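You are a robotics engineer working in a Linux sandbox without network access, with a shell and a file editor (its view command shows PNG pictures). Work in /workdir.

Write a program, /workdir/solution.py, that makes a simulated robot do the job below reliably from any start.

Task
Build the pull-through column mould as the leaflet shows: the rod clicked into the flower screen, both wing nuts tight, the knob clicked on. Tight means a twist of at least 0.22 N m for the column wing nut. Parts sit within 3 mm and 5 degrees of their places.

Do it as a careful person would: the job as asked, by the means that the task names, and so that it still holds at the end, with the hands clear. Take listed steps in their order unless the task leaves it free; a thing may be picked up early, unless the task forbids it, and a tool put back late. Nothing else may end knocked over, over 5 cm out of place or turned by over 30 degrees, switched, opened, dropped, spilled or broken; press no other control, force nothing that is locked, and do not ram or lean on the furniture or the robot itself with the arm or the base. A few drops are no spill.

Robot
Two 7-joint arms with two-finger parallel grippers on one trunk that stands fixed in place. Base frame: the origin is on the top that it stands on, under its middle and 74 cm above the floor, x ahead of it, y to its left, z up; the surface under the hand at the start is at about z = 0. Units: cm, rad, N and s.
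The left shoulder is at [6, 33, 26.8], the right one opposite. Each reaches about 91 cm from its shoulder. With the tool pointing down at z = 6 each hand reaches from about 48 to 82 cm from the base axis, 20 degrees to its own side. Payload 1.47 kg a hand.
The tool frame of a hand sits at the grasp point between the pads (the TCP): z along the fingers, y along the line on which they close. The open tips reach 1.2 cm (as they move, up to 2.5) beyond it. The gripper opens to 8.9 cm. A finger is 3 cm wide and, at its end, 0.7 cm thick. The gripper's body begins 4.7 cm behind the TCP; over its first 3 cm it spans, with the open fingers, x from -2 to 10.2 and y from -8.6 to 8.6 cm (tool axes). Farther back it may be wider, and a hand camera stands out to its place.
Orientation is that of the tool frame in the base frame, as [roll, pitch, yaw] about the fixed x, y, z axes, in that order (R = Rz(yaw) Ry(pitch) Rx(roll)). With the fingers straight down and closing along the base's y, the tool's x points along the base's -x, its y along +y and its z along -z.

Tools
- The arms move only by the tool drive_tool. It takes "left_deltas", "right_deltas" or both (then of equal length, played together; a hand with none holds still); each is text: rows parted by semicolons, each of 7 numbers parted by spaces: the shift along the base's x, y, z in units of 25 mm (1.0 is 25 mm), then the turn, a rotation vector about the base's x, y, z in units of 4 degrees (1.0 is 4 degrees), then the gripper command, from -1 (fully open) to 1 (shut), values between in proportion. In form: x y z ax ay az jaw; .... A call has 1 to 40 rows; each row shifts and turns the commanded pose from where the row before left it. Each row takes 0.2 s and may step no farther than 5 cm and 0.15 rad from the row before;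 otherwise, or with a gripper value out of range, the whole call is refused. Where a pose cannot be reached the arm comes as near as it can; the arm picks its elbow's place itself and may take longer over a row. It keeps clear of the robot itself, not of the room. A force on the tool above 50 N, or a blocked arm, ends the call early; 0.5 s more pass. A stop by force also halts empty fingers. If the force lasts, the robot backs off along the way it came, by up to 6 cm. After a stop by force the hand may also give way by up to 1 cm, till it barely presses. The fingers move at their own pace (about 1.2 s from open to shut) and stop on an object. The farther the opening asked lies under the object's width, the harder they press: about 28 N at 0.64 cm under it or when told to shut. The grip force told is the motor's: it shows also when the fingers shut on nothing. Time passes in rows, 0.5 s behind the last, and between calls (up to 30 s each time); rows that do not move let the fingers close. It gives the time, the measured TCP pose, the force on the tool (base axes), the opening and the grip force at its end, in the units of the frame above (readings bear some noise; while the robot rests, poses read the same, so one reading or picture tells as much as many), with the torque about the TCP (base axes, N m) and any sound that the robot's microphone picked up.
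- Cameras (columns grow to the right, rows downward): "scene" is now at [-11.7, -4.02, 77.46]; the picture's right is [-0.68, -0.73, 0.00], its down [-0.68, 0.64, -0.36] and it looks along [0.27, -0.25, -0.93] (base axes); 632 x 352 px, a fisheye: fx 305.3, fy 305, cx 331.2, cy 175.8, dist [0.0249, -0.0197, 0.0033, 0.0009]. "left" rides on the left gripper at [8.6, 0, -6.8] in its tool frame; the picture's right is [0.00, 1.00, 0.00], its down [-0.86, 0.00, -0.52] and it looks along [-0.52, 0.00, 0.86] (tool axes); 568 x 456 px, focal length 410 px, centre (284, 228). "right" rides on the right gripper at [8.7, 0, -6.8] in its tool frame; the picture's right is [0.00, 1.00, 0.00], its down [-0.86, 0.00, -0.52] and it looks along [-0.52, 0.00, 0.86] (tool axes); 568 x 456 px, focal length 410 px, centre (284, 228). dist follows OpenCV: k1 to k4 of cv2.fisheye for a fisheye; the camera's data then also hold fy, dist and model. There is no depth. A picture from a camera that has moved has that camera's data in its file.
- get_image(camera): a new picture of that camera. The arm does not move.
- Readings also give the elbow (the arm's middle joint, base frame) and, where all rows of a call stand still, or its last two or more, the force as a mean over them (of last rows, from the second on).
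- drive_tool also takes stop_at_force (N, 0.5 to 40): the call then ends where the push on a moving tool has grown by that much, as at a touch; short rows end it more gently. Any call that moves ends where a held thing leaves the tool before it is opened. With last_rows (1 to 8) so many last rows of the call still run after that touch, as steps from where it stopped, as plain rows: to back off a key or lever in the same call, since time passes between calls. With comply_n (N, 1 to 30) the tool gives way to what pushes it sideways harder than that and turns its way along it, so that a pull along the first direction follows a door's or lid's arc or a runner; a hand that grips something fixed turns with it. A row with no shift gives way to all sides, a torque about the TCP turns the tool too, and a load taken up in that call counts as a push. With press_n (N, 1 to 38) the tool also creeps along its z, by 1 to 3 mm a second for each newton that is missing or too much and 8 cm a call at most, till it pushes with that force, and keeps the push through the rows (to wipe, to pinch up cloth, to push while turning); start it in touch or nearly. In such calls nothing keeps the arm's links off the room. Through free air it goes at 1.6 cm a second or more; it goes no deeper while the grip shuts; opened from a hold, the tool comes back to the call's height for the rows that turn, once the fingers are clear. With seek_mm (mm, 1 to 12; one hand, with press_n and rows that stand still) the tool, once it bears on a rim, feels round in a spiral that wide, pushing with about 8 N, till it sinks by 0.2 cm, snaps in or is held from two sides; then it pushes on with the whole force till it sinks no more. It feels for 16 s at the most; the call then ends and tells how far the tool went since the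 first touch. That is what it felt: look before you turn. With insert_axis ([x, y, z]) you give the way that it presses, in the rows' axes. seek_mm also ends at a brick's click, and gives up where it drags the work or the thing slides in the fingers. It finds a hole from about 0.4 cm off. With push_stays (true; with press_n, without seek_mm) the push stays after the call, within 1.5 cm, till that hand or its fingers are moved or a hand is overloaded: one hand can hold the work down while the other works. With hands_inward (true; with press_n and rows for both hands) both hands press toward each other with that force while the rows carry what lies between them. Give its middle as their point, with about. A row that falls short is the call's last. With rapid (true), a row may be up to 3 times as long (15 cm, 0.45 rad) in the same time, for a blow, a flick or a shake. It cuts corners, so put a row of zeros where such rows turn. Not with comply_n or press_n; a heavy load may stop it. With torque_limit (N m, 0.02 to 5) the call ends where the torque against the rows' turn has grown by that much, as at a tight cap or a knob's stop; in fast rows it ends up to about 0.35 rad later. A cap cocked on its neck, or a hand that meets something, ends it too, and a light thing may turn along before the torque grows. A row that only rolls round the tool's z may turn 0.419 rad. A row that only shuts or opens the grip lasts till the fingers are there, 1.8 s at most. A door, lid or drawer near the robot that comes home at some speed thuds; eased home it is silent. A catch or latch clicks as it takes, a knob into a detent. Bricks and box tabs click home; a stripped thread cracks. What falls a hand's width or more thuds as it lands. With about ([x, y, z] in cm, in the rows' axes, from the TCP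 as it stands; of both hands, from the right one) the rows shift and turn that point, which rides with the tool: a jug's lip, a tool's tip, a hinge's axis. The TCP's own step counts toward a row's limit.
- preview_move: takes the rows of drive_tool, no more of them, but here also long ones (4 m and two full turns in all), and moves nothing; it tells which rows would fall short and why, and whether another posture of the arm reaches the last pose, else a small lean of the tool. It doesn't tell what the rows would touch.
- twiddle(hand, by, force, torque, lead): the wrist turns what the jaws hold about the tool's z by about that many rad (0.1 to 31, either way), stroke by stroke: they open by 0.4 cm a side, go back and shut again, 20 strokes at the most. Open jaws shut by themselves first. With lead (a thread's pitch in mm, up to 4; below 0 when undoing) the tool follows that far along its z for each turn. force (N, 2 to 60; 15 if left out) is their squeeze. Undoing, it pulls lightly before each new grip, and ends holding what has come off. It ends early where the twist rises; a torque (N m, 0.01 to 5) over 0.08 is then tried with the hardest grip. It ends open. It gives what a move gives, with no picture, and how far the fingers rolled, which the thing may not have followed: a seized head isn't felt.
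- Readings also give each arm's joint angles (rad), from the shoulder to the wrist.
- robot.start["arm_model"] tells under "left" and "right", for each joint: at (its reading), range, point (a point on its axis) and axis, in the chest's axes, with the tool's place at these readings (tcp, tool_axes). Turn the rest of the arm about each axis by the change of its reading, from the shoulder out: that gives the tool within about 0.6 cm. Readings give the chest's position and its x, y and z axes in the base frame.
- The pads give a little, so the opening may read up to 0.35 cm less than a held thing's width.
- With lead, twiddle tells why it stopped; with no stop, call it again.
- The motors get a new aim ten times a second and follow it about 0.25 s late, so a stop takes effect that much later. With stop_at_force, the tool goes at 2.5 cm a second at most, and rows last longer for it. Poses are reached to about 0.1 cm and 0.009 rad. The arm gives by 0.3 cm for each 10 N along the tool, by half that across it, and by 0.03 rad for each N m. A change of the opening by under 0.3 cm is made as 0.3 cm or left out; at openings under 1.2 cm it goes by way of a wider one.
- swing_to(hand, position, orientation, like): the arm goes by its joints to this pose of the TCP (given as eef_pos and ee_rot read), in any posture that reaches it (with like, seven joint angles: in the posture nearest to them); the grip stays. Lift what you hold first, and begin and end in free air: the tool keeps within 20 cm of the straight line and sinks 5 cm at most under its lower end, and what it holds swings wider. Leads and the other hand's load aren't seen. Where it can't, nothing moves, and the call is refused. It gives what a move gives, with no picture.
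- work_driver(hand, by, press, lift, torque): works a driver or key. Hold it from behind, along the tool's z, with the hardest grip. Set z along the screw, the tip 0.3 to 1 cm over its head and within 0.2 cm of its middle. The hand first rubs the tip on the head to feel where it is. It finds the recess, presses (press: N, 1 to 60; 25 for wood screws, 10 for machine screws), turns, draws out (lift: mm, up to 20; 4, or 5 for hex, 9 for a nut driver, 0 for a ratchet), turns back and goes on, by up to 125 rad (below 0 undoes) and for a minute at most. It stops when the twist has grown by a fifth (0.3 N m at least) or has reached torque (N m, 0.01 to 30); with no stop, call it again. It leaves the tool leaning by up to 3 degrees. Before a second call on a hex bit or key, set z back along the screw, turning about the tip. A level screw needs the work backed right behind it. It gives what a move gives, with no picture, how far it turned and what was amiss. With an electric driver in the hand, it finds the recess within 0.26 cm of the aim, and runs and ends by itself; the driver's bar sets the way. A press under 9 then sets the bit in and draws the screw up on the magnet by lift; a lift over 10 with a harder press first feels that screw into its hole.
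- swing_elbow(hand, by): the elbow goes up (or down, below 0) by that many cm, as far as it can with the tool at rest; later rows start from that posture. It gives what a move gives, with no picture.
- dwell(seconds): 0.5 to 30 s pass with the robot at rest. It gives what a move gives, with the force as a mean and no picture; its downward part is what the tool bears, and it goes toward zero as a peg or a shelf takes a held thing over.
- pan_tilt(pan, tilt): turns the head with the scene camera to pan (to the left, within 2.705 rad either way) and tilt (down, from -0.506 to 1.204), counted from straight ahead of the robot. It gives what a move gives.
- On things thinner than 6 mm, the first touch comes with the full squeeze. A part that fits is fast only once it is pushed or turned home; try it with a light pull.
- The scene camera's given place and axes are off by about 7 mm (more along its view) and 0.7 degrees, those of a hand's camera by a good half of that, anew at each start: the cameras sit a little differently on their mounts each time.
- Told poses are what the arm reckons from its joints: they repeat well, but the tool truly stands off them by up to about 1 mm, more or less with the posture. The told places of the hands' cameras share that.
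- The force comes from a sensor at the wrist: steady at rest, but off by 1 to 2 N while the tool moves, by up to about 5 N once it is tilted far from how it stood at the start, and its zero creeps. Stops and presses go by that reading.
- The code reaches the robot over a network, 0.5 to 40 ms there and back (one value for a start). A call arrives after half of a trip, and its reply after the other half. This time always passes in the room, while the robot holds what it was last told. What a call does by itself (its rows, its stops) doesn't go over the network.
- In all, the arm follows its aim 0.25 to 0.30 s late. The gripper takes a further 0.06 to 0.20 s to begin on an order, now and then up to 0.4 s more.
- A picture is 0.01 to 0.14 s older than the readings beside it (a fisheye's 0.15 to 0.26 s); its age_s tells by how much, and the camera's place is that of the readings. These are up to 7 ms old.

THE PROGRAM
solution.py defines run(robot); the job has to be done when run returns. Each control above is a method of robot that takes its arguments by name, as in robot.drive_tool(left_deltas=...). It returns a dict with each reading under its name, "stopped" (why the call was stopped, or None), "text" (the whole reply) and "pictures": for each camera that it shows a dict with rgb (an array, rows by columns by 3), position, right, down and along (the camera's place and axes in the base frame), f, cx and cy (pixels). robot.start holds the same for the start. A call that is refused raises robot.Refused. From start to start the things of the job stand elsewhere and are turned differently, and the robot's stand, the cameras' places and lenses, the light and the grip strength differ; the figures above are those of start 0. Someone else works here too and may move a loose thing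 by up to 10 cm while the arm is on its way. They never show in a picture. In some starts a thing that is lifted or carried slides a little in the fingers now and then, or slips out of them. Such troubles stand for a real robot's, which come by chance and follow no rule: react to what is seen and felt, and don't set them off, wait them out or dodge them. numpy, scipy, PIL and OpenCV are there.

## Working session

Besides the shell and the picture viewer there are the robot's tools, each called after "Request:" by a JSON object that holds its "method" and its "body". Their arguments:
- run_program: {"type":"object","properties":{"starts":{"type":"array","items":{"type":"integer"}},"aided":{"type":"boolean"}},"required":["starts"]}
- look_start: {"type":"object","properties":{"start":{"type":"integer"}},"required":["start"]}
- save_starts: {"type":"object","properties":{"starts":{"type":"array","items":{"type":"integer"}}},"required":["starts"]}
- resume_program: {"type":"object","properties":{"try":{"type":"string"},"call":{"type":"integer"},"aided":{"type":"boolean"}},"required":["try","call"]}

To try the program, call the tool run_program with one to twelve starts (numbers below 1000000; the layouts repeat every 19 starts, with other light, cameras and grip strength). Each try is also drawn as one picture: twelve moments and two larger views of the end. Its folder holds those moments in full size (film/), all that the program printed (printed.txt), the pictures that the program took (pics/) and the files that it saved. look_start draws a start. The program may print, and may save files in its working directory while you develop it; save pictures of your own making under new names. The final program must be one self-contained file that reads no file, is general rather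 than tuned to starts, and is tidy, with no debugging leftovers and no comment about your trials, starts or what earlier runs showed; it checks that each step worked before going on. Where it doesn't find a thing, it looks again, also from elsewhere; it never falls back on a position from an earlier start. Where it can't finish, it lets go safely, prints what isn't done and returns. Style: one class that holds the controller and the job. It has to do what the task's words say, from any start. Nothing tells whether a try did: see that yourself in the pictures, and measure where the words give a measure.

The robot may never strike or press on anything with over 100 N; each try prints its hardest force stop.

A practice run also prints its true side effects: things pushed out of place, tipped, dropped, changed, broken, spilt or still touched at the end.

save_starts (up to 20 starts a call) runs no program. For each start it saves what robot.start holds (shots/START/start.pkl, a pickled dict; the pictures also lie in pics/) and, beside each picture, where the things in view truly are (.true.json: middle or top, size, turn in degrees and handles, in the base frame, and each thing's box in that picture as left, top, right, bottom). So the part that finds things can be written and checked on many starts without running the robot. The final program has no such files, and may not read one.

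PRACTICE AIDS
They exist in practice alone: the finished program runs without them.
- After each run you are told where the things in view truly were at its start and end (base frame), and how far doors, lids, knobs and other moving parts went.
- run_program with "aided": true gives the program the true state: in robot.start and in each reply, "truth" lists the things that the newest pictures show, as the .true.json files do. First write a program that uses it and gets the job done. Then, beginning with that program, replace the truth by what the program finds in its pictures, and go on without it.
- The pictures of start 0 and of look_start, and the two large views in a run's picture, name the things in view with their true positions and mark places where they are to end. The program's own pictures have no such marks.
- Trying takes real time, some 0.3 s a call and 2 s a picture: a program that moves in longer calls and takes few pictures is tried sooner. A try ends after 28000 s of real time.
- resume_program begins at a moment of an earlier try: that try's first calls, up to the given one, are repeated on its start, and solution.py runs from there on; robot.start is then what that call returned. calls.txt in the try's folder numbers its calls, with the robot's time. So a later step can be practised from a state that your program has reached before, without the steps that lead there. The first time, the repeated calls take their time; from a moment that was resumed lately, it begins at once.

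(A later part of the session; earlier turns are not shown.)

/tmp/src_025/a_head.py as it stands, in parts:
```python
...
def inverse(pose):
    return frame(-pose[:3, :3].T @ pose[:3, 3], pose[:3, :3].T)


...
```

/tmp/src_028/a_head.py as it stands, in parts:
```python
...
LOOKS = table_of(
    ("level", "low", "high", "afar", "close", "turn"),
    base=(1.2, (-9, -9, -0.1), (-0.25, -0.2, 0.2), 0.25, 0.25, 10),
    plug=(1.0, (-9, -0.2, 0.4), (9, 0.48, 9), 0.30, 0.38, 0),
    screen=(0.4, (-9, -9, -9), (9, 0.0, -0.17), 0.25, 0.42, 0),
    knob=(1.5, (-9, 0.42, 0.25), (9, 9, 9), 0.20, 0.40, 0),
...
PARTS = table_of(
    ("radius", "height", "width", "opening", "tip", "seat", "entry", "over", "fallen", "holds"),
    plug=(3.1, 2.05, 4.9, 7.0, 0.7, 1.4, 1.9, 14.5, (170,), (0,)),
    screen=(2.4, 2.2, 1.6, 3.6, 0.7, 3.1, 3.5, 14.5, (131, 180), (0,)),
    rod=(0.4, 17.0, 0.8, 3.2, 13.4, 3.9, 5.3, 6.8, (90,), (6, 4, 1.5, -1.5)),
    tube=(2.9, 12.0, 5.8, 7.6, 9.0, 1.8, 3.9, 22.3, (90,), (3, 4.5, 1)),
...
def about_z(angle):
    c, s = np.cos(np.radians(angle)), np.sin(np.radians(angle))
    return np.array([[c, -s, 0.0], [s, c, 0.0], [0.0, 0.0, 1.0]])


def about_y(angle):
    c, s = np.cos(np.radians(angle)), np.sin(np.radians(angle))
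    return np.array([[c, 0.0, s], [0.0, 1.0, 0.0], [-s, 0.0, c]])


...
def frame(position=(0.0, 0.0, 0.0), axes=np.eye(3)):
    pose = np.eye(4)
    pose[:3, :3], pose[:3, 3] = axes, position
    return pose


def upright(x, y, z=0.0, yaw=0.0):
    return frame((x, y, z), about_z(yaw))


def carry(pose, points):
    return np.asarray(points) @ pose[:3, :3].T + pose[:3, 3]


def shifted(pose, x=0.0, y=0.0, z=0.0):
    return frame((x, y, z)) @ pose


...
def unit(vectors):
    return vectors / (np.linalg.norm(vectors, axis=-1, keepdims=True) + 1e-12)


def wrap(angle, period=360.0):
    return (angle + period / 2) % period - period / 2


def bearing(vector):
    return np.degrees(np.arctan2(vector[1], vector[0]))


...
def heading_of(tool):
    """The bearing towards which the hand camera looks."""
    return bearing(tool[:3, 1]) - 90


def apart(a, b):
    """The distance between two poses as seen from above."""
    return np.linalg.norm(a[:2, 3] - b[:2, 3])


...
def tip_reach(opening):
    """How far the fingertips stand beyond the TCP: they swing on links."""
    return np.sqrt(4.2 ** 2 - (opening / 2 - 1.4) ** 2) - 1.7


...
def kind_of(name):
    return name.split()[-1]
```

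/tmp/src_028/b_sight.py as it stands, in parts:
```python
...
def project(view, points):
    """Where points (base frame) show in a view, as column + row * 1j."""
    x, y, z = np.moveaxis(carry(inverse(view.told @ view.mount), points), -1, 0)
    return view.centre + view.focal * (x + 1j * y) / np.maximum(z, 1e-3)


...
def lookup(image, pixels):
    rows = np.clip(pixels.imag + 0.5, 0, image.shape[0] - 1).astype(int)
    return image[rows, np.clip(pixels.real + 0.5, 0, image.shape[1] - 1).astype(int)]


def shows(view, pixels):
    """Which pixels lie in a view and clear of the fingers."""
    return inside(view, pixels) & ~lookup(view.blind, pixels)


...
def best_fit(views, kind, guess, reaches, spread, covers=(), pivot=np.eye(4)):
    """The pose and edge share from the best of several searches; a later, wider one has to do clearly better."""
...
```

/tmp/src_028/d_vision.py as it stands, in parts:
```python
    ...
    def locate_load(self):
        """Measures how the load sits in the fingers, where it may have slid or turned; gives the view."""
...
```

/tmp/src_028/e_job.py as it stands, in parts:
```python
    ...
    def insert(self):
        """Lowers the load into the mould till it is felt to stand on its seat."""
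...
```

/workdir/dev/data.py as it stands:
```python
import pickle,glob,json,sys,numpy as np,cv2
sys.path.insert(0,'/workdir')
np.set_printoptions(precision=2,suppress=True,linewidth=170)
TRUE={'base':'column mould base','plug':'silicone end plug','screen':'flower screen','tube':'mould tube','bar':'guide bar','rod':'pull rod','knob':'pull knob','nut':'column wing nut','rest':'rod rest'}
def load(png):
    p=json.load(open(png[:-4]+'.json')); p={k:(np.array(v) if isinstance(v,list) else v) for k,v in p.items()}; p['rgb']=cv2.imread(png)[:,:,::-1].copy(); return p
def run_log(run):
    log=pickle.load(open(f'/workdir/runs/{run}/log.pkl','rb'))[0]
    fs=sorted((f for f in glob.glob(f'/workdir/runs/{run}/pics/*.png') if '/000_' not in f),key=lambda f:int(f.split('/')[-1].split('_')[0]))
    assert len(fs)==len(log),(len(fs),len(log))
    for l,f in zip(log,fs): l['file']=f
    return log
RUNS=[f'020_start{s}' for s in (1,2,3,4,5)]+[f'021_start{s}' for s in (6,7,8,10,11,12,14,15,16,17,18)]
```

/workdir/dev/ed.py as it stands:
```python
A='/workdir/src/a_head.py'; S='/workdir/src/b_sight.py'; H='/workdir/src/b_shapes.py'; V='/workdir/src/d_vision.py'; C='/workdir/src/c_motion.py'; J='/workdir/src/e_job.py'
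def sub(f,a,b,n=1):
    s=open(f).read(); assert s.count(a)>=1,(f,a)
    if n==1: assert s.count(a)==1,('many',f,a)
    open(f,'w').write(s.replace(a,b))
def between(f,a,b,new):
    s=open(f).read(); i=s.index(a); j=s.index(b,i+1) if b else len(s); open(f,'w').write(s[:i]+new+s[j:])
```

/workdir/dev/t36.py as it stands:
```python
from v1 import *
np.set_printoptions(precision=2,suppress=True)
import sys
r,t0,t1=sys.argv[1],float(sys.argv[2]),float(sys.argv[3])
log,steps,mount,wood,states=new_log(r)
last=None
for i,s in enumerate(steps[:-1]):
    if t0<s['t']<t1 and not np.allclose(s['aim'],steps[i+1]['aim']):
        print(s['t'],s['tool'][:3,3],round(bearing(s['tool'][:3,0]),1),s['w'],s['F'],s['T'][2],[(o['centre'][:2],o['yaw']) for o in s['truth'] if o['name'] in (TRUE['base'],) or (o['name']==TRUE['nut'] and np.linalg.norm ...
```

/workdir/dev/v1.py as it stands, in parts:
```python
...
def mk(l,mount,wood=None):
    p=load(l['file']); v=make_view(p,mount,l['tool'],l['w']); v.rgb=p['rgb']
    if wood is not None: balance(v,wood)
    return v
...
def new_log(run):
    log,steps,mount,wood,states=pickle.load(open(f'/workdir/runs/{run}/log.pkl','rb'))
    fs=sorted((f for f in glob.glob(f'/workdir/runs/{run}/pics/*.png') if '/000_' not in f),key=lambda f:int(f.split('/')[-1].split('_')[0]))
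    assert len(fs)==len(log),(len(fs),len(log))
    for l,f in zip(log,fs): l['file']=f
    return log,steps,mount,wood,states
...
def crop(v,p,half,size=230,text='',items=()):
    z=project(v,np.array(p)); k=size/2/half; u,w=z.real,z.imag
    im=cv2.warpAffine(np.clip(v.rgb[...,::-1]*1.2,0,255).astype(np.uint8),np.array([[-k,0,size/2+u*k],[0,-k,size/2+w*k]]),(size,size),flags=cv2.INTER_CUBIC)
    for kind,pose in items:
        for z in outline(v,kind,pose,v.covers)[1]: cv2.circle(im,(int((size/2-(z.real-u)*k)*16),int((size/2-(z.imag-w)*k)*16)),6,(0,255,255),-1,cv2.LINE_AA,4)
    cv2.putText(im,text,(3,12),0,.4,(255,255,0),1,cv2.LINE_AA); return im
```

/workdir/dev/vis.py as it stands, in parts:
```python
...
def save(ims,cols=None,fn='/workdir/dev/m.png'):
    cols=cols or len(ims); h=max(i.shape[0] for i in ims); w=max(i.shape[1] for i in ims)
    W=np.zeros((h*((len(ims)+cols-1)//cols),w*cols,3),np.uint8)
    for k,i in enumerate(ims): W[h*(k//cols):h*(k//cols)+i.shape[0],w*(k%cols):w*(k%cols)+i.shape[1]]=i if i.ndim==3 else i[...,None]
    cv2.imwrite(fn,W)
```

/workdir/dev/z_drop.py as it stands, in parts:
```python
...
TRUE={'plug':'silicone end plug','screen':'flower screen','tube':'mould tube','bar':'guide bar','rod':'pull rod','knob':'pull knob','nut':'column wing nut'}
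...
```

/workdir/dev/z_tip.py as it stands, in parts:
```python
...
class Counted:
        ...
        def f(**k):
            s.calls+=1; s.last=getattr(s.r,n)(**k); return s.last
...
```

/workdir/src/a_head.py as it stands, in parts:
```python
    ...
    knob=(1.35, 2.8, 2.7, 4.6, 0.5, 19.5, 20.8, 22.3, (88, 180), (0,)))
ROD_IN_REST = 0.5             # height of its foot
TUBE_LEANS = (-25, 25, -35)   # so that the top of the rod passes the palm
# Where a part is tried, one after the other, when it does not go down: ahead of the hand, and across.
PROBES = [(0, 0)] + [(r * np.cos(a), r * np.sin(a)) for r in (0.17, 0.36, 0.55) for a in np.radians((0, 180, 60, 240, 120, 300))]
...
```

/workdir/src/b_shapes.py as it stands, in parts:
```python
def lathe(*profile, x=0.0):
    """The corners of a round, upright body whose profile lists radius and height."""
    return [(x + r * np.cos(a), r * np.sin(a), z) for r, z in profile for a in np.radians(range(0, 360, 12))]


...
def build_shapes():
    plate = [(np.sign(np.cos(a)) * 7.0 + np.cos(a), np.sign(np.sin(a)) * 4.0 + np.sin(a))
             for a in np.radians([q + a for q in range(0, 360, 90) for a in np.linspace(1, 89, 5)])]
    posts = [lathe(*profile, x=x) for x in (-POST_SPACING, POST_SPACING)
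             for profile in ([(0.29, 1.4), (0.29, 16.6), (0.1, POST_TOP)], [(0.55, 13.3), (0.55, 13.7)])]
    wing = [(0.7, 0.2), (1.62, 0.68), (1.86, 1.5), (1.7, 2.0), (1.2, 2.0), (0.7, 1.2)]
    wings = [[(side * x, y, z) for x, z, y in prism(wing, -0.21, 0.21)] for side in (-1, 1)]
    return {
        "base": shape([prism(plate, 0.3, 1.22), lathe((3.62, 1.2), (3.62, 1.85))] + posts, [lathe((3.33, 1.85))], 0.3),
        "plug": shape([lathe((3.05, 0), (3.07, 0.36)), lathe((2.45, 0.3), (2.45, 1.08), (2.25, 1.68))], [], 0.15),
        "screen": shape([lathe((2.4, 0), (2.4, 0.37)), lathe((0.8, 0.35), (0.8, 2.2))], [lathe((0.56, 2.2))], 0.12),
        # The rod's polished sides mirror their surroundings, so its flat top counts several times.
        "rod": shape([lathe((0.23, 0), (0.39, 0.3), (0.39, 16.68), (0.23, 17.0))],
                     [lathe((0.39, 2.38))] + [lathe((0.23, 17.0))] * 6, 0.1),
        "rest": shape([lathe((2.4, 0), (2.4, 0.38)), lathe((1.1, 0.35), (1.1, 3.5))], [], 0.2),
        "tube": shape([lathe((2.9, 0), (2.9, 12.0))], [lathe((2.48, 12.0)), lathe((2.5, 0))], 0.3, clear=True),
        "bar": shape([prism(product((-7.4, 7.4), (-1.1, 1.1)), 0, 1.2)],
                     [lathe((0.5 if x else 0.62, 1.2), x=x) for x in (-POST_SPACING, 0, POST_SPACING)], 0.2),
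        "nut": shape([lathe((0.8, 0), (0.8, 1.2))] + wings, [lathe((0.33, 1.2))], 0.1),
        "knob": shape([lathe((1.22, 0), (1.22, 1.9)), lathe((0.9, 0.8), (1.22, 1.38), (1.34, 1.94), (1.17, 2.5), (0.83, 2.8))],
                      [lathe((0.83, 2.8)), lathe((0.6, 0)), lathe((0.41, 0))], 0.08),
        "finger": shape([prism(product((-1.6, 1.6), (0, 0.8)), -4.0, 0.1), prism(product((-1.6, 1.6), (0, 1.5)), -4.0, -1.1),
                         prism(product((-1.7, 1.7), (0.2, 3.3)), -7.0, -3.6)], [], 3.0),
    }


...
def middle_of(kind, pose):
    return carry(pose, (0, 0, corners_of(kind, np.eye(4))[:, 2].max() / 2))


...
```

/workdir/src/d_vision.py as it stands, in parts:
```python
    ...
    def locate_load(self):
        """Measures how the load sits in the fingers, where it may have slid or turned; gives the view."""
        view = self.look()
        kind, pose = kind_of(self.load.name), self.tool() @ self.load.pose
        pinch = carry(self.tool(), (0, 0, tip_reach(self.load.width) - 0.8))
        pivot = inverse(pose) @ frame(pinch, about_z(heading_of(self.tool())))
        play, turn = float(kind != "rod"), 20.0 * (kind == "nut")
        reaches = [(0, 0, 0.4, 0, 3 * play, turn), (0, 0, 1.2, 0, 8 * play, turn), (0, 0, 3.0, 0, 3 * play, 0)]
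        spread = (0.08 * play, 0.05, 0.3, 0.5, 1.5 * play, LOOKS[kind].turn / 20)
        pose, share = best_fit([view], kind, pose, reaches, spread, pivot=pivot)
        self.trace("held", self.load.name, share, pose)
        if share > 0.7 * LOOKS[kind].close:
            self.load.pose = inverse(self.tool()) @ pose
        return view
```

View /workdir/dev/m.png

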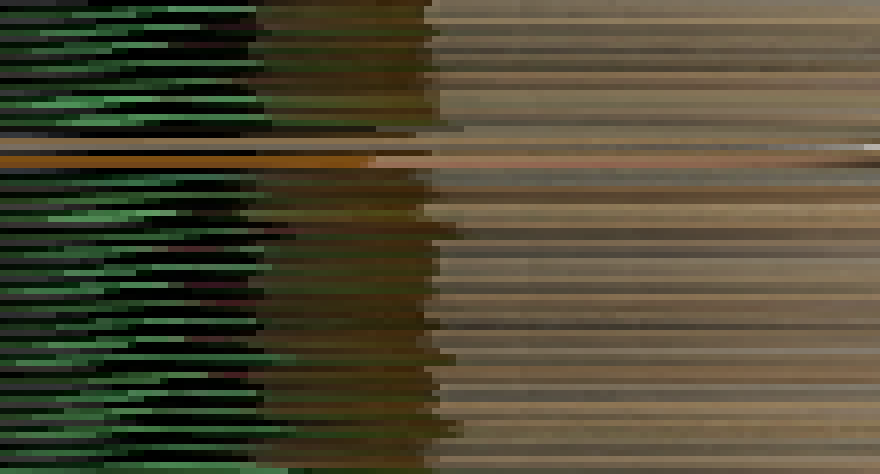

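```bash
cd /workdir/dev; cat > t33.py <<'E'
from v1 import *
np.set_printoptions(precision=2,suppress=True)
ims=[]
for r in ['028_start9','028_start52','028_start56']:
    log,steps,mount,wood,states=new_log(r)
    for l in [l for l in log if l['load'] and l['load'][0]=='rod'][1:2]:
        v=mk(l,mount[l['hand']],wood[l['hand']])
        p=l['tool']@l['load'][1]
        ims.append(crop(v,carry(p,(0,0,12.5)),190,500,items=[('rod',p)]))
save(ims,3)
E
python3 t33.py
```

```text
(no output)
```

View /workdir/dev/m.png

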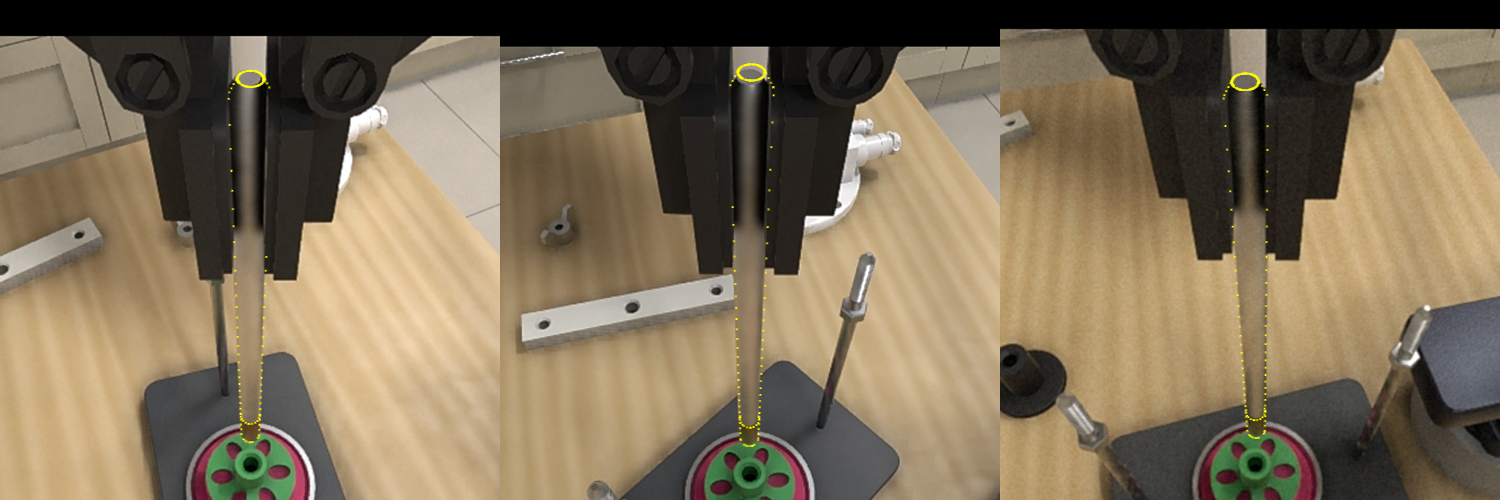

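```bash
cd /workdir; export OMP_NUM_THREADS=1; python3 - <<'E'
import sys; sys.path.insert(0,'dev')
from ed import *
sub(H,'[lathe((0.39, 2.38))]','[lathe((0.39, ROD_BRASS))] * 3')
sub(A,'ROD_IN_REST = 0.5             # height of its foot\n','ROD_IN_REST = 0.5             # height of its foot\nROD_BRASS = 2.38              # length of its brass foot\n')
open(S,'a').write('''
def slid_rod(view, pose):
    """The rod's pose, moved along itself till the end of its brass foot is where a view shows it."""
    heights = np.arange(-3.0, 8.0, 0.1)
    side = 0.39 * unit(carry(inverse(pose), view.told[:3, 3])[:2])
    tones = lookup(view.tones, project(view, carry(pose, [(*side, height) for height in heights])))
    step = ndimage.correlate1d(tones[:, 1], -np.sign(np.arange(-15, 16)) / 15)
    return pose @ frame((0, 0, heights[step.argmax()] - ROD_BRASS)) if step.max() > 0.3 else pose

''')
between(V,'''        pinch = carry(self.tool(), (0, 0, tip_reach(self.load.width) - 0.8))''','''        self.trace("held"''','''        turn = 20.0 * (kind == "nut")
        reaches = [(0, 0, 0.4, 0, 3, turn), (0, 0, 1.2, 0, 8, turn), (0, 0, 3.0, 0, 3, 0)]
        if kind == "rod":
            pose, reaches = slid_rod(view, pose), [(0, 0, 0.4, 0, 1, 0), (0, 0, 1.2, 0, 2.5, 0)]
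        pinch = frame(carry(self.tool(), (0, 0, tip_reach(self.load.width) - 0.8)), about_z(heading_of(self.tool())))
        spread = (0.08 * (kind != "rod"), 0.05, 0.3, 0.5, 1.5, LOOKS[kind].turn / 20)
        pose, share = best_fit([view], kind, pose, reaches, spread, pivot=inverse(pose) @ pinch)
''')
E
tail -22 src/b_sight.py | head -8; dev/build.sh dev/z_log.py; cd dev; cat > t42.py <<'E'
from v1 import *
np.set_printoptions(precision=2,suppress=True,linewidth=200)
class M(MouldBuilder):
    def __init__(s): pass
    def look(s): return s.v
    def tool(s,hand=None): return s.T
    def trace(s,*a): s.tr=a
R=[]
for n,r in enumerate(sorted(glob.glob('/workdir/runs/02[278]*'))):
    r=r.split('/')[-1]
    try: log,steps,mount,wood,states=new_log(r)
    except Exception: continue
    for l in [l for l in log if l['load'] and l['load'][0]=='rod'][0:3]:
        k='rod'; P=l['tool']@l['load'][1]
        o=[o for o in l['truth'] if o['name']==TRUE[k] and np.linalg.norm(o['centre'][:2]-P[:2,3])<2]
        if not o: continue
        o=o[0]; P=shifted(P,z=o['centre'][2]-middle_of(k,P)[2])
        m=M(); m.v=mk(l,mount[l['hand']],wood[l['hand']]); m.T=l['tool']; out=[]
        piv=m.T@frame((0,0,1.6))
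        for dz,a in ((0,0),(0.5,0),(1,0),(2,0),(-1,0),(0.5,2),(0.5,-2)):
            m.load=SimpleNamespace(name=k,width=PARTS[k].width,pose=inverse(m.T)@piv@frame(axes=about_y(a))@inverse(piv)@shifted(P,z=dz))
            m.locate_load(); Q=m.T@m.load.pose; out.append(Q[2,3]-P[2,3])
            if not dz: sh=m.tr[2]; d=(Q-P)[:3,3]@m.T[:3,0]; e=(middle_of(k,Q)-o['centre'])@m.T[:3,0]; e0=(middle_of(k,P)-o['centre'])@m.T[:3,0]
        R.append(out+[sh,d,e0,e])
        if np.abs(out).max()>0.25 or abs(d)>0.1: print(r,l['t'],o['tilt'],np.array(R[-1]))
R=np.array(R); print(len(R),(np.abs(R[:,:7])>.25).sum(0),R.mean(0),R.std(0),R[:,7].min())
E
python3 t42.py
```

```text
    fits = []
    for guess in [pose] + [guess for guess, gain in rough if gain > enough]:
        fit, share = best_fit(views, kind, guess, [(0.2, 0.2, 0.4, swing, swing, swing)], (0.3, 0.3, 0.5, 5, 5, 5),
                              covers, level_pivot(kind, guess))
        edges = sum(len(outline(view, kind, fit, view.covers + covers)[0]) for view in views)
        fits.append(((share - 0.25) * edges, fit, share))
    return max(fits, key=lambda fit: fit[0])[1:]

022_start11 161.8 0 [-0.04 -0.04 -0.04 -0.04 -0.04 -0.17 -2.41  0.68  0.02 -0.    0.  ]
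022_start11 164.8 0 [ 0.02  0.02  0.02  0.02  0.02  0.85  0.03  0.63 -0.    0.05  0.05]
022_start11 167.2 0 [-0.   -0.   -0.   -0.   -0.    0.77 -0.    0.6  -0.03  0.07  0.06]
022_start13 149.1 0 [-0.07 -0.07 -0.07 -0.07 -0.07  0.49 -0.06  0.66  0.03 -0.1  -0.09]
022_start16 158.4 0 [-0.06 -0.06 -0.06 -0.06 -0.06  0.81 -0.06  0.65 -0.01  0.07  0.07]
022_start16 160.9 0 [ 0.05  0.05  0.05  0.04  0.05  0.79  0.13  0.56 -0.02  0.04  0.03]
022_start17 163.6 0 [-0.03 -0.03 -0.03 -0.02 -0.04  0.3  -0.02  0.62  0.01  0.01  0.01]
022_start17 166.0 0 [-0.05 -0.05 -0.05 -0.04 -0.05  0.41 -0.04  0.55  0.04 -0.05 -0.03]
022_start4 154.4 0 [-0.01 -0.01 -0.01 -0.02 -0.    0.82 -0.77  0.62  0.02 -0.05 -0.04]
022_start4 158.0 1 [ 0.01  0.01  0.01  0.    0.01  0.86  0.01  0.66  0.01 -0.08 -0.07]
022_start9 155.9 0 [-0.04 -0.04 -0.04 -0.04 -0.04  0.77 -0.04  0.7  -0.01  0.11  0.1 ]
022_start9 158.3 0 [ 0.    0.    0.   -0.    0.01  0.71  0.    0.66 -0.06  0.16  0.14]
027_start2 529.1 0 [-0.08 -0.08 -0.08 -0.08 -0.08  0.51 -0.91  0.76  0.03 -0.01  0.  ]
027_start2 534.3 0 [-0.11 -0.11 -0.11 -0.12 -0.11  0.74 -0.11  0.65  0.03  0.07  0.08]
027_start2 536.8 0 [-0.04 -0.04 -0.04 -0.04 -0.04  0.76 -0.87  0.52  0.04  0.04  0.06]
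027_start5 632.3 0 [ 0.05  0.05  0.05  0.05  0.05 -0.11 -0.64  0.53 -0.09  0.12  0.09]
027_start5 638.4 0 [ 0.06  0.07  0.07  0.07  0.06  0.06  0.07  0.61 -0.11  0.16  0.12]
027_start5 640.8 0 [ 0.07  0.08  0.01  0.01  0.07  0.08  0.07  0.62 -0.12  0.08  0.03]
028_start11 156.2 0 [ 0.    0.    0.    0.    0.   -0.12 -2.33  0.68  0.04 -0.04 -0.02]
028_start11 161.8 0 [-0.05 -0.05 -0.05 -0.05 -0.05  0.75 -0.05  0.61  0.02  0.01  0.02]
028_start11 164.3 0 [0.04 0.04 0.04 0.04 0.04 0.8  0.13 0.58 0.   0.03 0.03]
028_start17 170.0 0 [ 0.04  0.04  0.04  0.04  0.04  0.91  0.04  0.73 -0.   -0.01 -0.01]
028_start17 175.5 0 [-0.01 -0.01 -0.01 -0.01 -0.01 -0.01 -1.    0.63  0.05  0.    0.02]
028_start17 177.8 0 [-0.02 -0.02 -0.02 -0.02 -0.02 -0.15 -1.64  0.5   0.08 -0.05 -0.02]
028_start50 158.1 0 [0.36 0.36 0.36 0.36 0.36 0.52 0.33 0.65 0.22 0.02 0.11]
028_start50 163.4 0 [-0.06 -0.06 -0.06 -0.06 -0.07  0.57 -0.06  0.73 -0.   -0.03 -0.03]
028_start50 165.7 0 [-0.02  0.12 -0.01  0.12  0.07  0.11  0.35  0.69 -0.06  0.03  0.01]
028_start51 214.1 0 [-0.05 -0.05 -0.05 -0.06 -0.05  0.51 -0.05  0.69  0.04  0.04  0.06]
028_start51 216.4 0 [-0.05 -0.05 -0.05 -0.05 -0.05  0.61 -0.04  0.66  0.03  0.06  0.08]
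028_start52 175.3 1 [-0.02 -0.02 -0.02 -0.03 -0.02  0.94 -0.03  0.62 -0.14  0.01 -0.04]
028_start52 177.8 1 [ 0.01  0.01  0.01  0.01  0.01  0.96  0.04  0.6  -0.13  0.02 -0.03]
028_start53 165.9 0 [-0.05 -0.05 -0.05 -0.05 -0.05  0.84 -0.05  0.75  0.02 -0.03 -0.02]
028_start54 158.6 0 [-0.02 -0.02 -0.02 -0.02 -0.02  0.8  -0.02  0.73 -0.03  0.02  0.01]
028_start54 163.9 0 [-0.05 -0.06 -0.06 -0.06 -0.05  0.66 -0.06  0.71 -0.01  0.01  0.  ]
028_start54 166.4 0 [-0.03 -0.03 -0.03 -0.03 -0.03  0.94 -0.03  0.59 -0.03  0.04  0.03]
028_start55 213.2 0 [-0.07 -0.07 -0.07 -0.07 -0.07  0.46 -0.07  0.72  0.02  0.01  0.02]
028_start55 215.6 0 [ 0.03  0.03  0.03  0.03  0.03  0.61  0.03  0.64 -0.01  0.05  0.05]
028_start56 161.2 1 [ 0.06  0.06  0.06  0.06  0.06  1.02  0.05  0.63 -0.13  0.2   0.14]
028_start56 166.4 1 [ 0.01  0.01  0.01  0.01  0.02  0.02  0.01  0.61 -0.11  0.16  0.11]
028_start56 168.8 1 [ 0.04  0.03  0.03  0.03  0.04  1.12  0.03  0.57 -0.13  0.09  0.03]
028_start8 177.4 0 [-0.12 -0.11 -0.11 -0.11 -0.12 -0.26 -1.19  0.5   0.02 -0.04 -0.03]
028_start9 177.1 0 [-0.1  -0.09 -0.09 -0.09 -0.1   0.49 -0.09  0.68 -0.    0.03  0.03]
028_start9 179.8 0 [ 0.    0.    0.    0.01 -0.    0.91  0.01  0.6  -0.02  0.09  0.08]
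72 [ 1  1  1  1  1 34 11] [-0.02 -0.02 -0.02 -0.02 -0.02  0.27 -0.17  0.67 -0.01  0.02  0.01] [0.06 0.06 0.06 0.06 0.06 0.44 0.49 0.07 0.05 0.07 0.06] 0.49909018465702837
```

```bash
cd /workdir; export OMP_NUM_THREADS=1; cat dev/t26.py | head -30; python3 - <<'E'
import pickle,glob,numpy as np,sys
sys.path.insert(0,'/workdir')
from collections import defaultdict
D=defaultdict(list)
for r in sorted(glob.glob('/workdir/runs/02[278]*')):
    try: steps=pickle.load(open(f'{r}/log.pkl','rb'))[1]
    except Exception: continue
    if r.endswith('028_start9'): continue
    for s in steps:
        for t in s.get('trace',[]):
            if t[0]=='check' and t[1]=='base': D[s['load']].append(round(float(t[2]),2))
            if t[0]=='tight': D[t[0]].append(round(float(t[1])))
for k,v in D.items(): print(k,sorted(v)[:8],np.median(v),sorted(v)[-6:])
E
```

```text
from v1 import *
ims=[]
for run in ('022_start13','022_start16','022_start4','022_start9'):
    log,steps,mount,wood,states=new_log(run)
    for i,l in enumerate(log):
        tr=[t for t in steps[l['step']].get('trace',[]) if t[0]=='check' and 'nut' in t[1] and t[3][2,3]>10]
        if tr:
            v=mk(l,mount[l['hand']],wood[l['hand']]); T=truth(l,'nut'); n=tr[0][1]
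            cov=v.covers+[(kind_of(k),p) for k,p in l['poses'].items() if k!=n]
            print(run,l['t'],round(tr[0][2],2),(tr[0][3]-T)[:3,3],'yaw err guess/fit',[round(wrap(bearing(p[:3,0])-bearing(T[:3,0]),180)) for p in (l['poses'][n],tr[0][3])],'at truth',round(refine([v],'nut',T,(.1,.1,0,0,0,3),cov)[1],2))
            if tr[0][2]<.45: ims.append(draw(v,[('nut',tr[0][3],cov)],size=300,text=f"{run} {l['t']} {tr[0][2]:.2f}"))
save(ims[:8],4)
plug [0.7, 0.73, 0.74, 0.74, 0.76, 0.76, 0.76, 0.77] 0.82 [0.86, 0.87, 0.87, 0.87, 0.89, 0.89]
screen [0.7, 0.74, 0.78, 0.79, 0.8, 0.81, 0.81, 0.81] 0.85 [0.88, 0.88, 0.89, 0.89, 0.89, 0.9]
rod [0.75, 0.77, 0.8, 0.8, 0.81, 0.81, 0.81, 0.81] 0.84 [0.86, 0.86, 0.86, 0.86, 0.87, 0.87]
tube [0.5, 0.53, 0.53, 0.54, 0.56, 0.57, 0.57, 0.58] 0.625 [0.68, 0.68, 0.68, 0.7, 0.72, 0.72]
bar [0.38, 0.4, 0.47, 0.51, 0.51, 0.54, 0.62, 0.64] 0.74 [0.8, 0.81, 0.82, 0.82, 0.83, 0.84]
first nut [0.6, 0.65, 0.66, 0.67, 0.68, 0.68, 0.68, 0.69] 0.71 [0.75, 0.76, 0.77, 0.77, 0.78, 0.78]
tight [12, 47, 49, 49, 51, 51, 52, 52] 54.5 [58, 60, 60, 62, 98, 99]
second nut [0.29, 0.51, 0.52, 0.63, 0.64, 0.64, 0.65, 0.65] 0.72 [0.78, 0.78, 0.79, 0.79, 0.79, 0.83]
knob [0.56, 0.61, 0.69, 0.69, 0.69, 0.69, 0.7, 0.7] 0.75 [0.8, 0.82, 0.82, 0.82, 0.82, 0.85]
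```

```bash
cd /workdir/dev; export OMP_NUM_THREADS=1; cat > t43.py <<'E'
from v1 import *
np.set_printoptions(precision=2,suppress=True,linewidth=200)
E=[];F=[]
for n,r in enumerate(sorted(glob.glob('/workdir/runs/02[278]*'))):
    if n%2!=int(sys.argv[1]): continue
    r=r.split('/')[-1]
    try: log,steps,mount,wood,states=new_log(r)
    except Exception: continue
    for s in steps:
        for t in s.get('trace',[]):
            if t[0]=='tight' and t[1]>70: print(r,s['t'],t)
    cnt=0
    for l in log:
        if 'bar' not in l['poses'] or l['poses']['bar'][2,3]<13 or l['load']: continue
        for name,x in (('first nut',6),('second nut',-6)):
            seat=l['poses']['base']@upright(x,0,15.3)
            far=l['tool'][2,3]>35
            if apart(seat,l['tool'])>(14 if far else 7) or (far and cnt>5): continue
            v=mk(l,mount[l['hand']],wood[l['hand']])
            if not shows(v,project(v,seat[:3,3])): continue
            cnt+=far
            o=[o for o in l['truth'] if o['name']==TRUE['nut'] and np.linalg.norm(o['centre']-seat[:3,3])<2]
            play=np.array((0.3,0.3,0.6,0,0,90))
            guess=upright(*seat[:3,3],bearing(l['poses'][name][:3,0]))
            fit,share=best_fit([v],'nut',guess,[0.3*play,play],np.minimum(play,9)/3,[(kind_of(k),p) for k,p in l['poses'].items() if k!=name])
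            if o: F.append((far,share,fit[2,3]+1-o[0]['centre'][2],wrap(bearing(fit[:3,0])-o[0]['yaw'],180),o[0]['centre'][2]))
            else: E.append((far,share))
pickle.dump((E,F),open(f'/tmp/ef{sys.argv[1]}.pkl','wb'))
E
(python3 t43.py 0 & python3 t43.py 1; wait); cat > t44.py <<'E'
import pickle,numpy as np
np.set_printoptions(precision=2,suppress=True,linewidth=200)
a,b=[pickle.load(open(f'/tmp/ef{i}.pkl','rb')) for i in (0,1)]
E=np.array(a[0]+b[0]);F=np.array(a[1]+b[1])
for far in (0,1):
    print('far',far,'empty',np.sort(E[E[:,0]==far,1])[::-1][:20],len(E[E[:,0]==far])); f=F[F[:,0]==far]; print('full',np.sort(f[:,1])[:14],len(f)); print(f[(np.abs(f[:,2])>0.3)|(np.abs(f[:,3])>10)][:10])
E
python3 t44.py
```

```text
028_start17 536.4 ('tight', np.float64(99.125), np.float64(0.5925))
028_start51 528.7 ('tight', np.float64(98.375), np.float64(0.4325))
far 0 empty [0.6  0.57 0.45 0.36 0.23 0.21 0.21 0.2  0.18 0.18 0.18 0.17 0.17 0.17 0.16 0.16 0.16 0.15 0.15 0.15] 44
full [0.25 0.27 0.33 0.33 0.34 0.35 0.35 0.35 0.36 0.38 0.39 0.39 0.41 0.41] 203
[[  0.     0.33   0.05 -36.39  16.  ]
 [  0.     0.27   0.43 -75.8   16.  ]
 [  0.     0.39   0.19 -27.77  16.  ]
 [  0.     0.5    0.61  -0.34  16.  ]
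 [  0.     0.57   0.31  -0.26  16.  ]]
far 1 empty [0.21 0.21 0.19 0.19 0.18 0.18 0.18 0.18 0.18 0.18 0.16 0.16 0.16 0.15 0.15 0.14 0.13 0.13 0.13 0.13] 25
full [0.2  0.23 0.29 0.34 0.36 0.36 0.4  0.41 0.45 0.47 0.5  0.5  0.53] 13
[[  1.     0.23   0.36   0.2   16.  ]
 [  1.     0.41   0.4    3.21  16.  ]
 [  1.     0.5    0.45  -1.66  16.  ]
 [  1.     0.2    0.19 -28.89  16.  ]]
```

```bash
cd /workdir/dev; python3 t36.py 028_start17 455 541 | cut -c1-140; python3 t36.py 028_start53 0 1000 | awk '$0 ~ / 1\.(5|6)[0-9]* \[/' | grep "17\.[0-9]*\]\|17\.[0-9]* \]" | tail -26 | cut -c1-140
```

```text
456.3 [ 42.65 -27.63  18.29] -82.0 2.19 [-0.2, 0.5, 0.2] 0.02 [([43.8, -33.5], -79.0), ([42.7, -27.7], 128.0)]
460.4 [ 42.64 -27.61  18.33] 97.8 2.19 [0.0, 0.4, 0.1] 0.0 [([43.8, -33.5], -79.0), ([42.7, -27.7], 128.0)]
463.5 [ 42.63 -27.6   18.36] -82.2 2.19 [0.2, 2.0, -0.5] 0.02 [([43.8, -33.6], -79.0), ([42.7, -27.7], -52.0)]
467.9 [ 42.6  -27.6   18.29] 97.7 2.19 [0.4, 0.8, 0.0] 0.0 [([43.8, -33.6], -79.0), ([42.7, -27.7], -52.0)]
468.9 [ 42.63 -27.57  18.27] 78.5 2.0 [-0.5, 0.3, 0.0] -0.02 [([43.8, -33.6], -79.0), ([42.7, -27.7], -76.0)]
470.1 [ 42.63 -27.56  18.26] 78.0 4.81 [-0.5, 0.3, 0.0] -0.01 [([43.8, -33.6], -79.0), ([42.7, -27.7], -76.0)]
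473.7 [ 42.69 -27.6   18.25] 104.7 4.83 [-0.4, 0.3, 0.1] -0.02 [([43.8, -33.6], -79.0), ([42.7, -27.7], -76.0)]
474.6 [ 42.67 -27.61  17.9 ] 104.7 4.81 [-0.2, 0.4, -0.2] 0.0 [([43.8, -33.6], -79.0), ([42.7, -27.7], -76.0)]
475.3 [ 42.65 -27.61  17.89] 104.7 4.81 [-0.4, 0.4, 0.2] 0.0 [([43.8, -33.6], -79.0), ([42.7, -27.7], -76.0)]
476.0 [ 42.69 -27.71  17.9 ] 104.7 4.81 [-0.4, 0.4, 0.0] 0.0 [([43.8, -33.6], -79.0), ([42.7, -27.7], -76.0)]
476.8 [ 42.66 -27.62  17.91] 104.7 4.81 [-0.3, 0.4, 0.1] 0.0 [([43.8, -33.6], -79.0), ([42.7, -27.7], -76.0)]
483.9 [ 42.67 -27.63  17.9 ] 104.7 1.59 [-0.2, 0.5, 0.0] 0.0 [([43.8, -33.5], -79.0), ([42.6, -27.7], -76.0)]
486.5 [ 42.67 -27.61  17.9 ] 98.8 1.59 [-0.2, 0.7, -0.1] -0.03 [([43.8, -33.5], -79.0), ([42.6, -27.7], -77.0)]
489.1 [ 42.67 -27.61  17.9 ] 92.5 1.57 [0.1, -0.4, 0.1] -0.05 [([43.8, -33.5], -79.0), ([42.6, -27.7], -77.0)]
491.6 [ 42.68 -27.61  17.9 ] 86.6 1.57 [-0.8, 3.7, -0.1] 0.01 [([43.8, -33.6], -79.0), ([42.6, -27.7], -79.0)]
494.2 [ 42.68 -27.63  17.9 ] 80.7 1.57 [-0.5, 0.3, 0.2] 0.02 [([43.8, -33.6], -79.0), ([42.6, -27.7], -81.0)]
496.8 [ 42.68 -27.63  17.9 ] 75.0 1.57 [-0.6, 0.2, -0.1] 0.06 [([43.8, -33.6], -79.0), ([42.6, -27.7], -85.0)]
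499.4 [ 42.68 -27.63  17.9 ] 68.9 1.57 [0.0, 0.2, 0.0] 0.1 [([43.8, -33.5], -79.0), ([42.6, -27.7], -91.0)]
502.0 [ 42.68 -27.63  17.89] 62.7 1.57 [-1.1, 1.7, -0.1] 0.11 [([43.8, -33.5], -79.0), ([42.6, -27.7], -97.0)]
504.6 [ 42.67 -27.64  17.9 ] 56.8 1.57 [1.8, -0.3, 1.1] 0.13 [([43.7, -33.5], -79.0), ([42.6, -27.7], -103.0)]
507.2 [ 42.66 -27.65  17.9 ] 50.9 1.57 [-1.8, -1.0, 5.3] 0.15 [([43.7, -33.5], -79.0), ([42.6, -27.7], -109.0)]
510.6 [ 42.66 -27.64  17.83] 45.0 1.57 [-2.4, 0.1, 5.3] 0.16 [([43.7, -33.5], -79.0), ([42.6, -27.7], -114.0)]
513.3 [ 42.69 -27.61  17.76] 38.8 1.57 [-2.9, -1.0, 11.5] 0.18 [([43.7, -33.5], -79.0), ([42.6, -27.7], -120.0)]
515.9 [ 42.67 -27.62  17.74] 32.9 1.57 [-0.4, -1.3, 7.4] 0.18 [([43.7, -33.5], -79.0), ([42.6, -27.7], -126.0)]
518.5 [ 42.66 -27.64  17.73] 26.8 1.57 [1.1, 0.9, 3.8] 0.2 [([43.7, -33.5], -79.0), ([42.6, -27.7], -132.0)]
522.9 [ 42.62 -27.65  17.64] 20.7 1.57 [-3.3, -1.5, 11.2] 0.19 [([43.7, -33.5], -79.0), ([42.6, -27.6], -138.0)]
527.5 [ 42.6  -27.65  17.61] 14.8 1.57 [2.6, 1.3, 0.9] 0.23 [([43.7, -33.5], -79.0), ([42.6, -27.7], -144.0)]
531.9 [ 42.66 -27.65  17.54] 9.9 1.57 [0.7, 2.4, 1.3] 0.25 [([43.7, -33.6], -80.0), ([42.7, -27.7], -149.0)]
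536.4 [ 42.69 -27.66  17.53] 6.4 1.65 [2.9, -0.7, 5.2] 0.59 [([43.7, -33.6], -81.0), ([42.7, -27.7], -151.0)]
539.2 [ 42.62 -27.65  17.76] 9.3 4.81 [-0.5, 0.3, 0.0] -0.01 [([43.6, -33.6], -80.0), ([42.6, -27.6], -151.0)]
421.9 [ 37.05 -12.81  17.88] 18.5 1.58 [0.3, 0.2, -0.1] 0.03 [([38.0, -18.7], -82.0), ([37.1, -12.8], -159.0)]
424.6 [ 37.04 -12.81  17.87] 12.5 1.55 [0.2, 0.7, 0.1] -0.02 [([38.0, -18.7], -82.0), ([37.1, -12.8], -159.0)]
427.4 [ 37.04 -12.8   17.87] 6.5 1.55 [0.0, 0.3, 0.2] 0.0 [([38.0, -18.7], -82.0), ([37.1, -12.8], -159.0)]
430.1 [ 37.03 -12.8   17.87] 0.4 1.55 [0.3, 0.4, 0.1] 0.02 [([38.0, -18.7], -82.0), ([37.1, -12.8], -160.0)]
432.8 [ 37.04 -12.8   17.87] -5.4 1.55 [-0.4, 3.2, 0.2] 0.2 [([38.0, -18.7], -82.0), ([37.1, -12.8], -165.0)]
437.5 [ 37.04 -12.78  17.86] -11.1 1.58 [-0.5, -0.2, 3.3] 0.11 [([38.0, -18.7], -82.0), ([37.1, -12.8], -170.0)]
440.2 [ 37.05 -12.78  17.86] -16.7 1.58 [-1.2, 0.3, 4.9] 0.28 [([38.0, -18.7], -82.0), ([37.1, -12.8], -175.0)]
444.9 [ 37.06 -12.78  17.86] -19.1 1.58 [-2.3, -1.0, 7.7] 0.26 [([38.0, -18.7], -82.0), ([37.1, -12.8], -178.0)]
449.6 [ 37.07 -12.78  17.86] -22.4 1.58 [0.3, -1.1, 6.7] 0.25 [([38.0, -18.7], -82.0), ([37.1, -12.8], 179.0)]
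454.2 [ 37.07 -12.78  17.86] -24.5 1.58 [-0.3, 1.2, 6.1] 0.28 [([38.0, -18.7], -82.0), ([37.1, -12.8], 177.0)]
458.9 [ 37.08 -12.78  17.86] -26.6 1.58 [-0.4, -0.7, 6.9] 0.35 [([38.0, -18.7], -82.0), ([37.1, -12.8], 175.0)]
463.6 [ 37.08 -12.78  17.86] -28.7 1.58 [-0.3, -0.2, 6.7] 0.34 [([38.0, -18.7], -82.0), ([37.1, -12.8], 173.0)]
617.0 [ 38.69 -24.69  17.84] -0.4 1.58 [0.0, 1.2, 0.1] 0.0 [([38.0, -18.8], -82.0), ([38.8, -24.7], 176.0)]
620.5 [ 38.67 -24.69  17.84] -6.4 1.58 [-2.5, 0.1, 0.0] 0.01 [([38.0, -18.8], -82.0), ([38.8, -24.7], 176.0)]
623.2 [ 38.72 -24.69  17.85] -12.3 1.55 [0.2, 0.0, -0.2] -0.03 [([38.0, -18.8], -82.0), ([38.8, -24.7], 176.0)]
625.9 [ 38.72 -24.69  17.86] -18.3 1.55 [0.4, 0.0, -0.1] 0.04 [([38.0, -18.8], -82.0), ([38.8, -24.7], 175.0)]
628.6 [ 38.71 -24.68  17.87] -24.2 1.55 [0.1, 0.3, -0.1] 0.08 [([38.0, -18.8], -82.0), ([38.8, -24.7], 175.0)]
631.4 [ 38.72 -24.69  17.87] -30.3 1.55 [0.9, 0.2, -0.3] 0.09 [([38.0, -18.8], -82.0), ([38.8, -24.7], 170.0)]
634.1 [ 38.72 -24.69  17.87] -36.2 1.55 [0.6, 0.3, -0.2] 0.15 [([38.0, -18.8], -82.0), ([38.8, -24.7], 164.0)]
637.8 [ 38.72 -24.69  17.87] -42.1 1.55 [-0.1, -0.2, 2.2] 0.07 [([38.0, -18.8], -82.0), ([38.8, -24.7], 159.0)]
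640.5 [ 38.73 -24.69  17.87] -47.9 1.58 [-0.6, -0.1, 3.0] 0.39 [([38.0, -18.8], -82.0), ([38.8, -24.7], 154.0)]
645.2 [ 38.73 -24.68  17.87] -50.1 1.58 [-1.7, -0.9, 5.3] 0.24 [([38.0, -18.8], -82.0), ([38.8, -24.7], 151.0)]
649.9 [ 38.73 -24.69  17.86] -53.8 1.58 [-0.1, -0.6, 5.8] 0.2 [([38.0, -18.8], -82.0), ([38.8, -24.7], 148.0)]
654.5 [ 38.72 -24.69  17.86] -55.7 1.58 [-0.4, 0.0, 5.8] 0.32 [([38.0, -18.8], -82.0), ([38.8, -24.7], 146.0)]
659.2 [ 38.72 -24.69  17.86] -57.7 1.58 [-1.1, -0.3, 6.7] 0.24 [([38.0, -18.8], -82.0), ([38.8, -24.7], 144.0)]
663.9 [ 38.72 -24.69  17.86] -59.7 1.58 [0.3, -0.2, 5.2] 0.26 [([38.0, -18.8], -82.0), ([38.8, -24.7], 142.0)]
```

```bash
cd /workdir/dev; cat > t45.py <<'E'
from v1 import *
np.set_printoptions(precision=2,suppress=True,linewidth=200)
im=np.full((700,1400,3),255,np.uint8)
def P(k,a,t): return (int(k*700+150+a*5),int(620-t*900))
for k in (0,1):
    for t in np.arange(0,.7,.1): cv2.line(im,P(k,-25,t),P(k,100,t),(210,210,210)); cv2.putText(im,f'{t:.1f}',P(k,-30,t),0,.4,(0,0,0))
    for a in range(-20,101,20): cv2.line(im,P(k,a,-.05),P(k,a,.65),(210,210,210)); cv2.putText(im,f'{a}',P(k,a,-.07),0,.4,(0,0,0))
rng=np.random.default_rng(0)
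for r in sorted(sum([glob.glob(f'/workdir/runs/{p}*') for p in sys.argv[1:]],[])):
    r=r.split('/')[-1]
    try: log,steps,mount,wood,states=new_log(r)
    except Exception: continue
    ends=[i for i,s in enumerate(steps) for t in s.get('trace',[]) if t[0]=='tight'][:2]
    begs=[i for i,s in enumerate(steps) for t in s.get('trace',[]) if t[0]=='strokes'][:2]
    for k,(b,e) in enumerate(zip(begs,ends)):
        xy=steps[e]['tool'][:2,3]
        def yaw(s):
            n=[o for o in s['truth'] if o['name']==TRUE['nut'] and np.linalg.norm(o['centre'][:2]-xy)<2][0]; B=[o for o in s['truth'] if o['name']==TRUE['base']][0]
            return n['yaw']-B['yaw']
        g=[i for i,s in enumerate(steps[:b]) for t in s.get('trace',[]) if t[0]=='gap'][-1]
        y0=yaw(steps[g]); D={}
        for s in steps[b+3:e+1]:
            if s['w']<1.9: D.setdefault(round(bearing(s['aim'][:3,0]),1),[]).append((wrap(y0-yaw(s)),s['T'][2]))
        pts=[np.mean(v,0) for v in D.values()]
        col=tuple(int(c) for c in rng.integers(0,200,3))
        cv2.polylines(im,[np.array([P(k,*p) for p in pts])],False,col,1,cv2.LINE_AA); cv2.putText(im,r[9:],P(k,*pts[-1]),0,.35,col)
        bar=[o for o in steps[e]['truth'] if o['name']==TRUE['bar']][0]
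        if pts[-1][0]>50: print(r,k,pts[-1],bar)
save([im])
E
python3 t45.py 022 025 027 028
```

```text
027_start5 0 [50.8   0.43] {'name': 'guide bar', 'centre': [39.9, -26.8, 14.4], 'size': [14.8, 2.2, 1.2], 'yaw': -178.0, 'tilt': 0, 'foot_top_z': [13.8, 15.0]}
028_start17 0 [85.    0.59] {'name': 'guide bar', 'centre': [43.6, -33.6, 14.4], 'size': [14.8, 2.2, 1.2], 'yaw': 99.0, 'tilt': 0, 'foot_top_z': [13.8, 15.0]}
028_start51 0 [79.    0.46] {'name': 'guide bar', 'centre': [34.2, -6.5, 14.4], 'size': [14.8, 2.2, 1.2], 'yaw': 165.0, 'tilt': 0, 'foot_top_z': [13.8, 15.0]}
```

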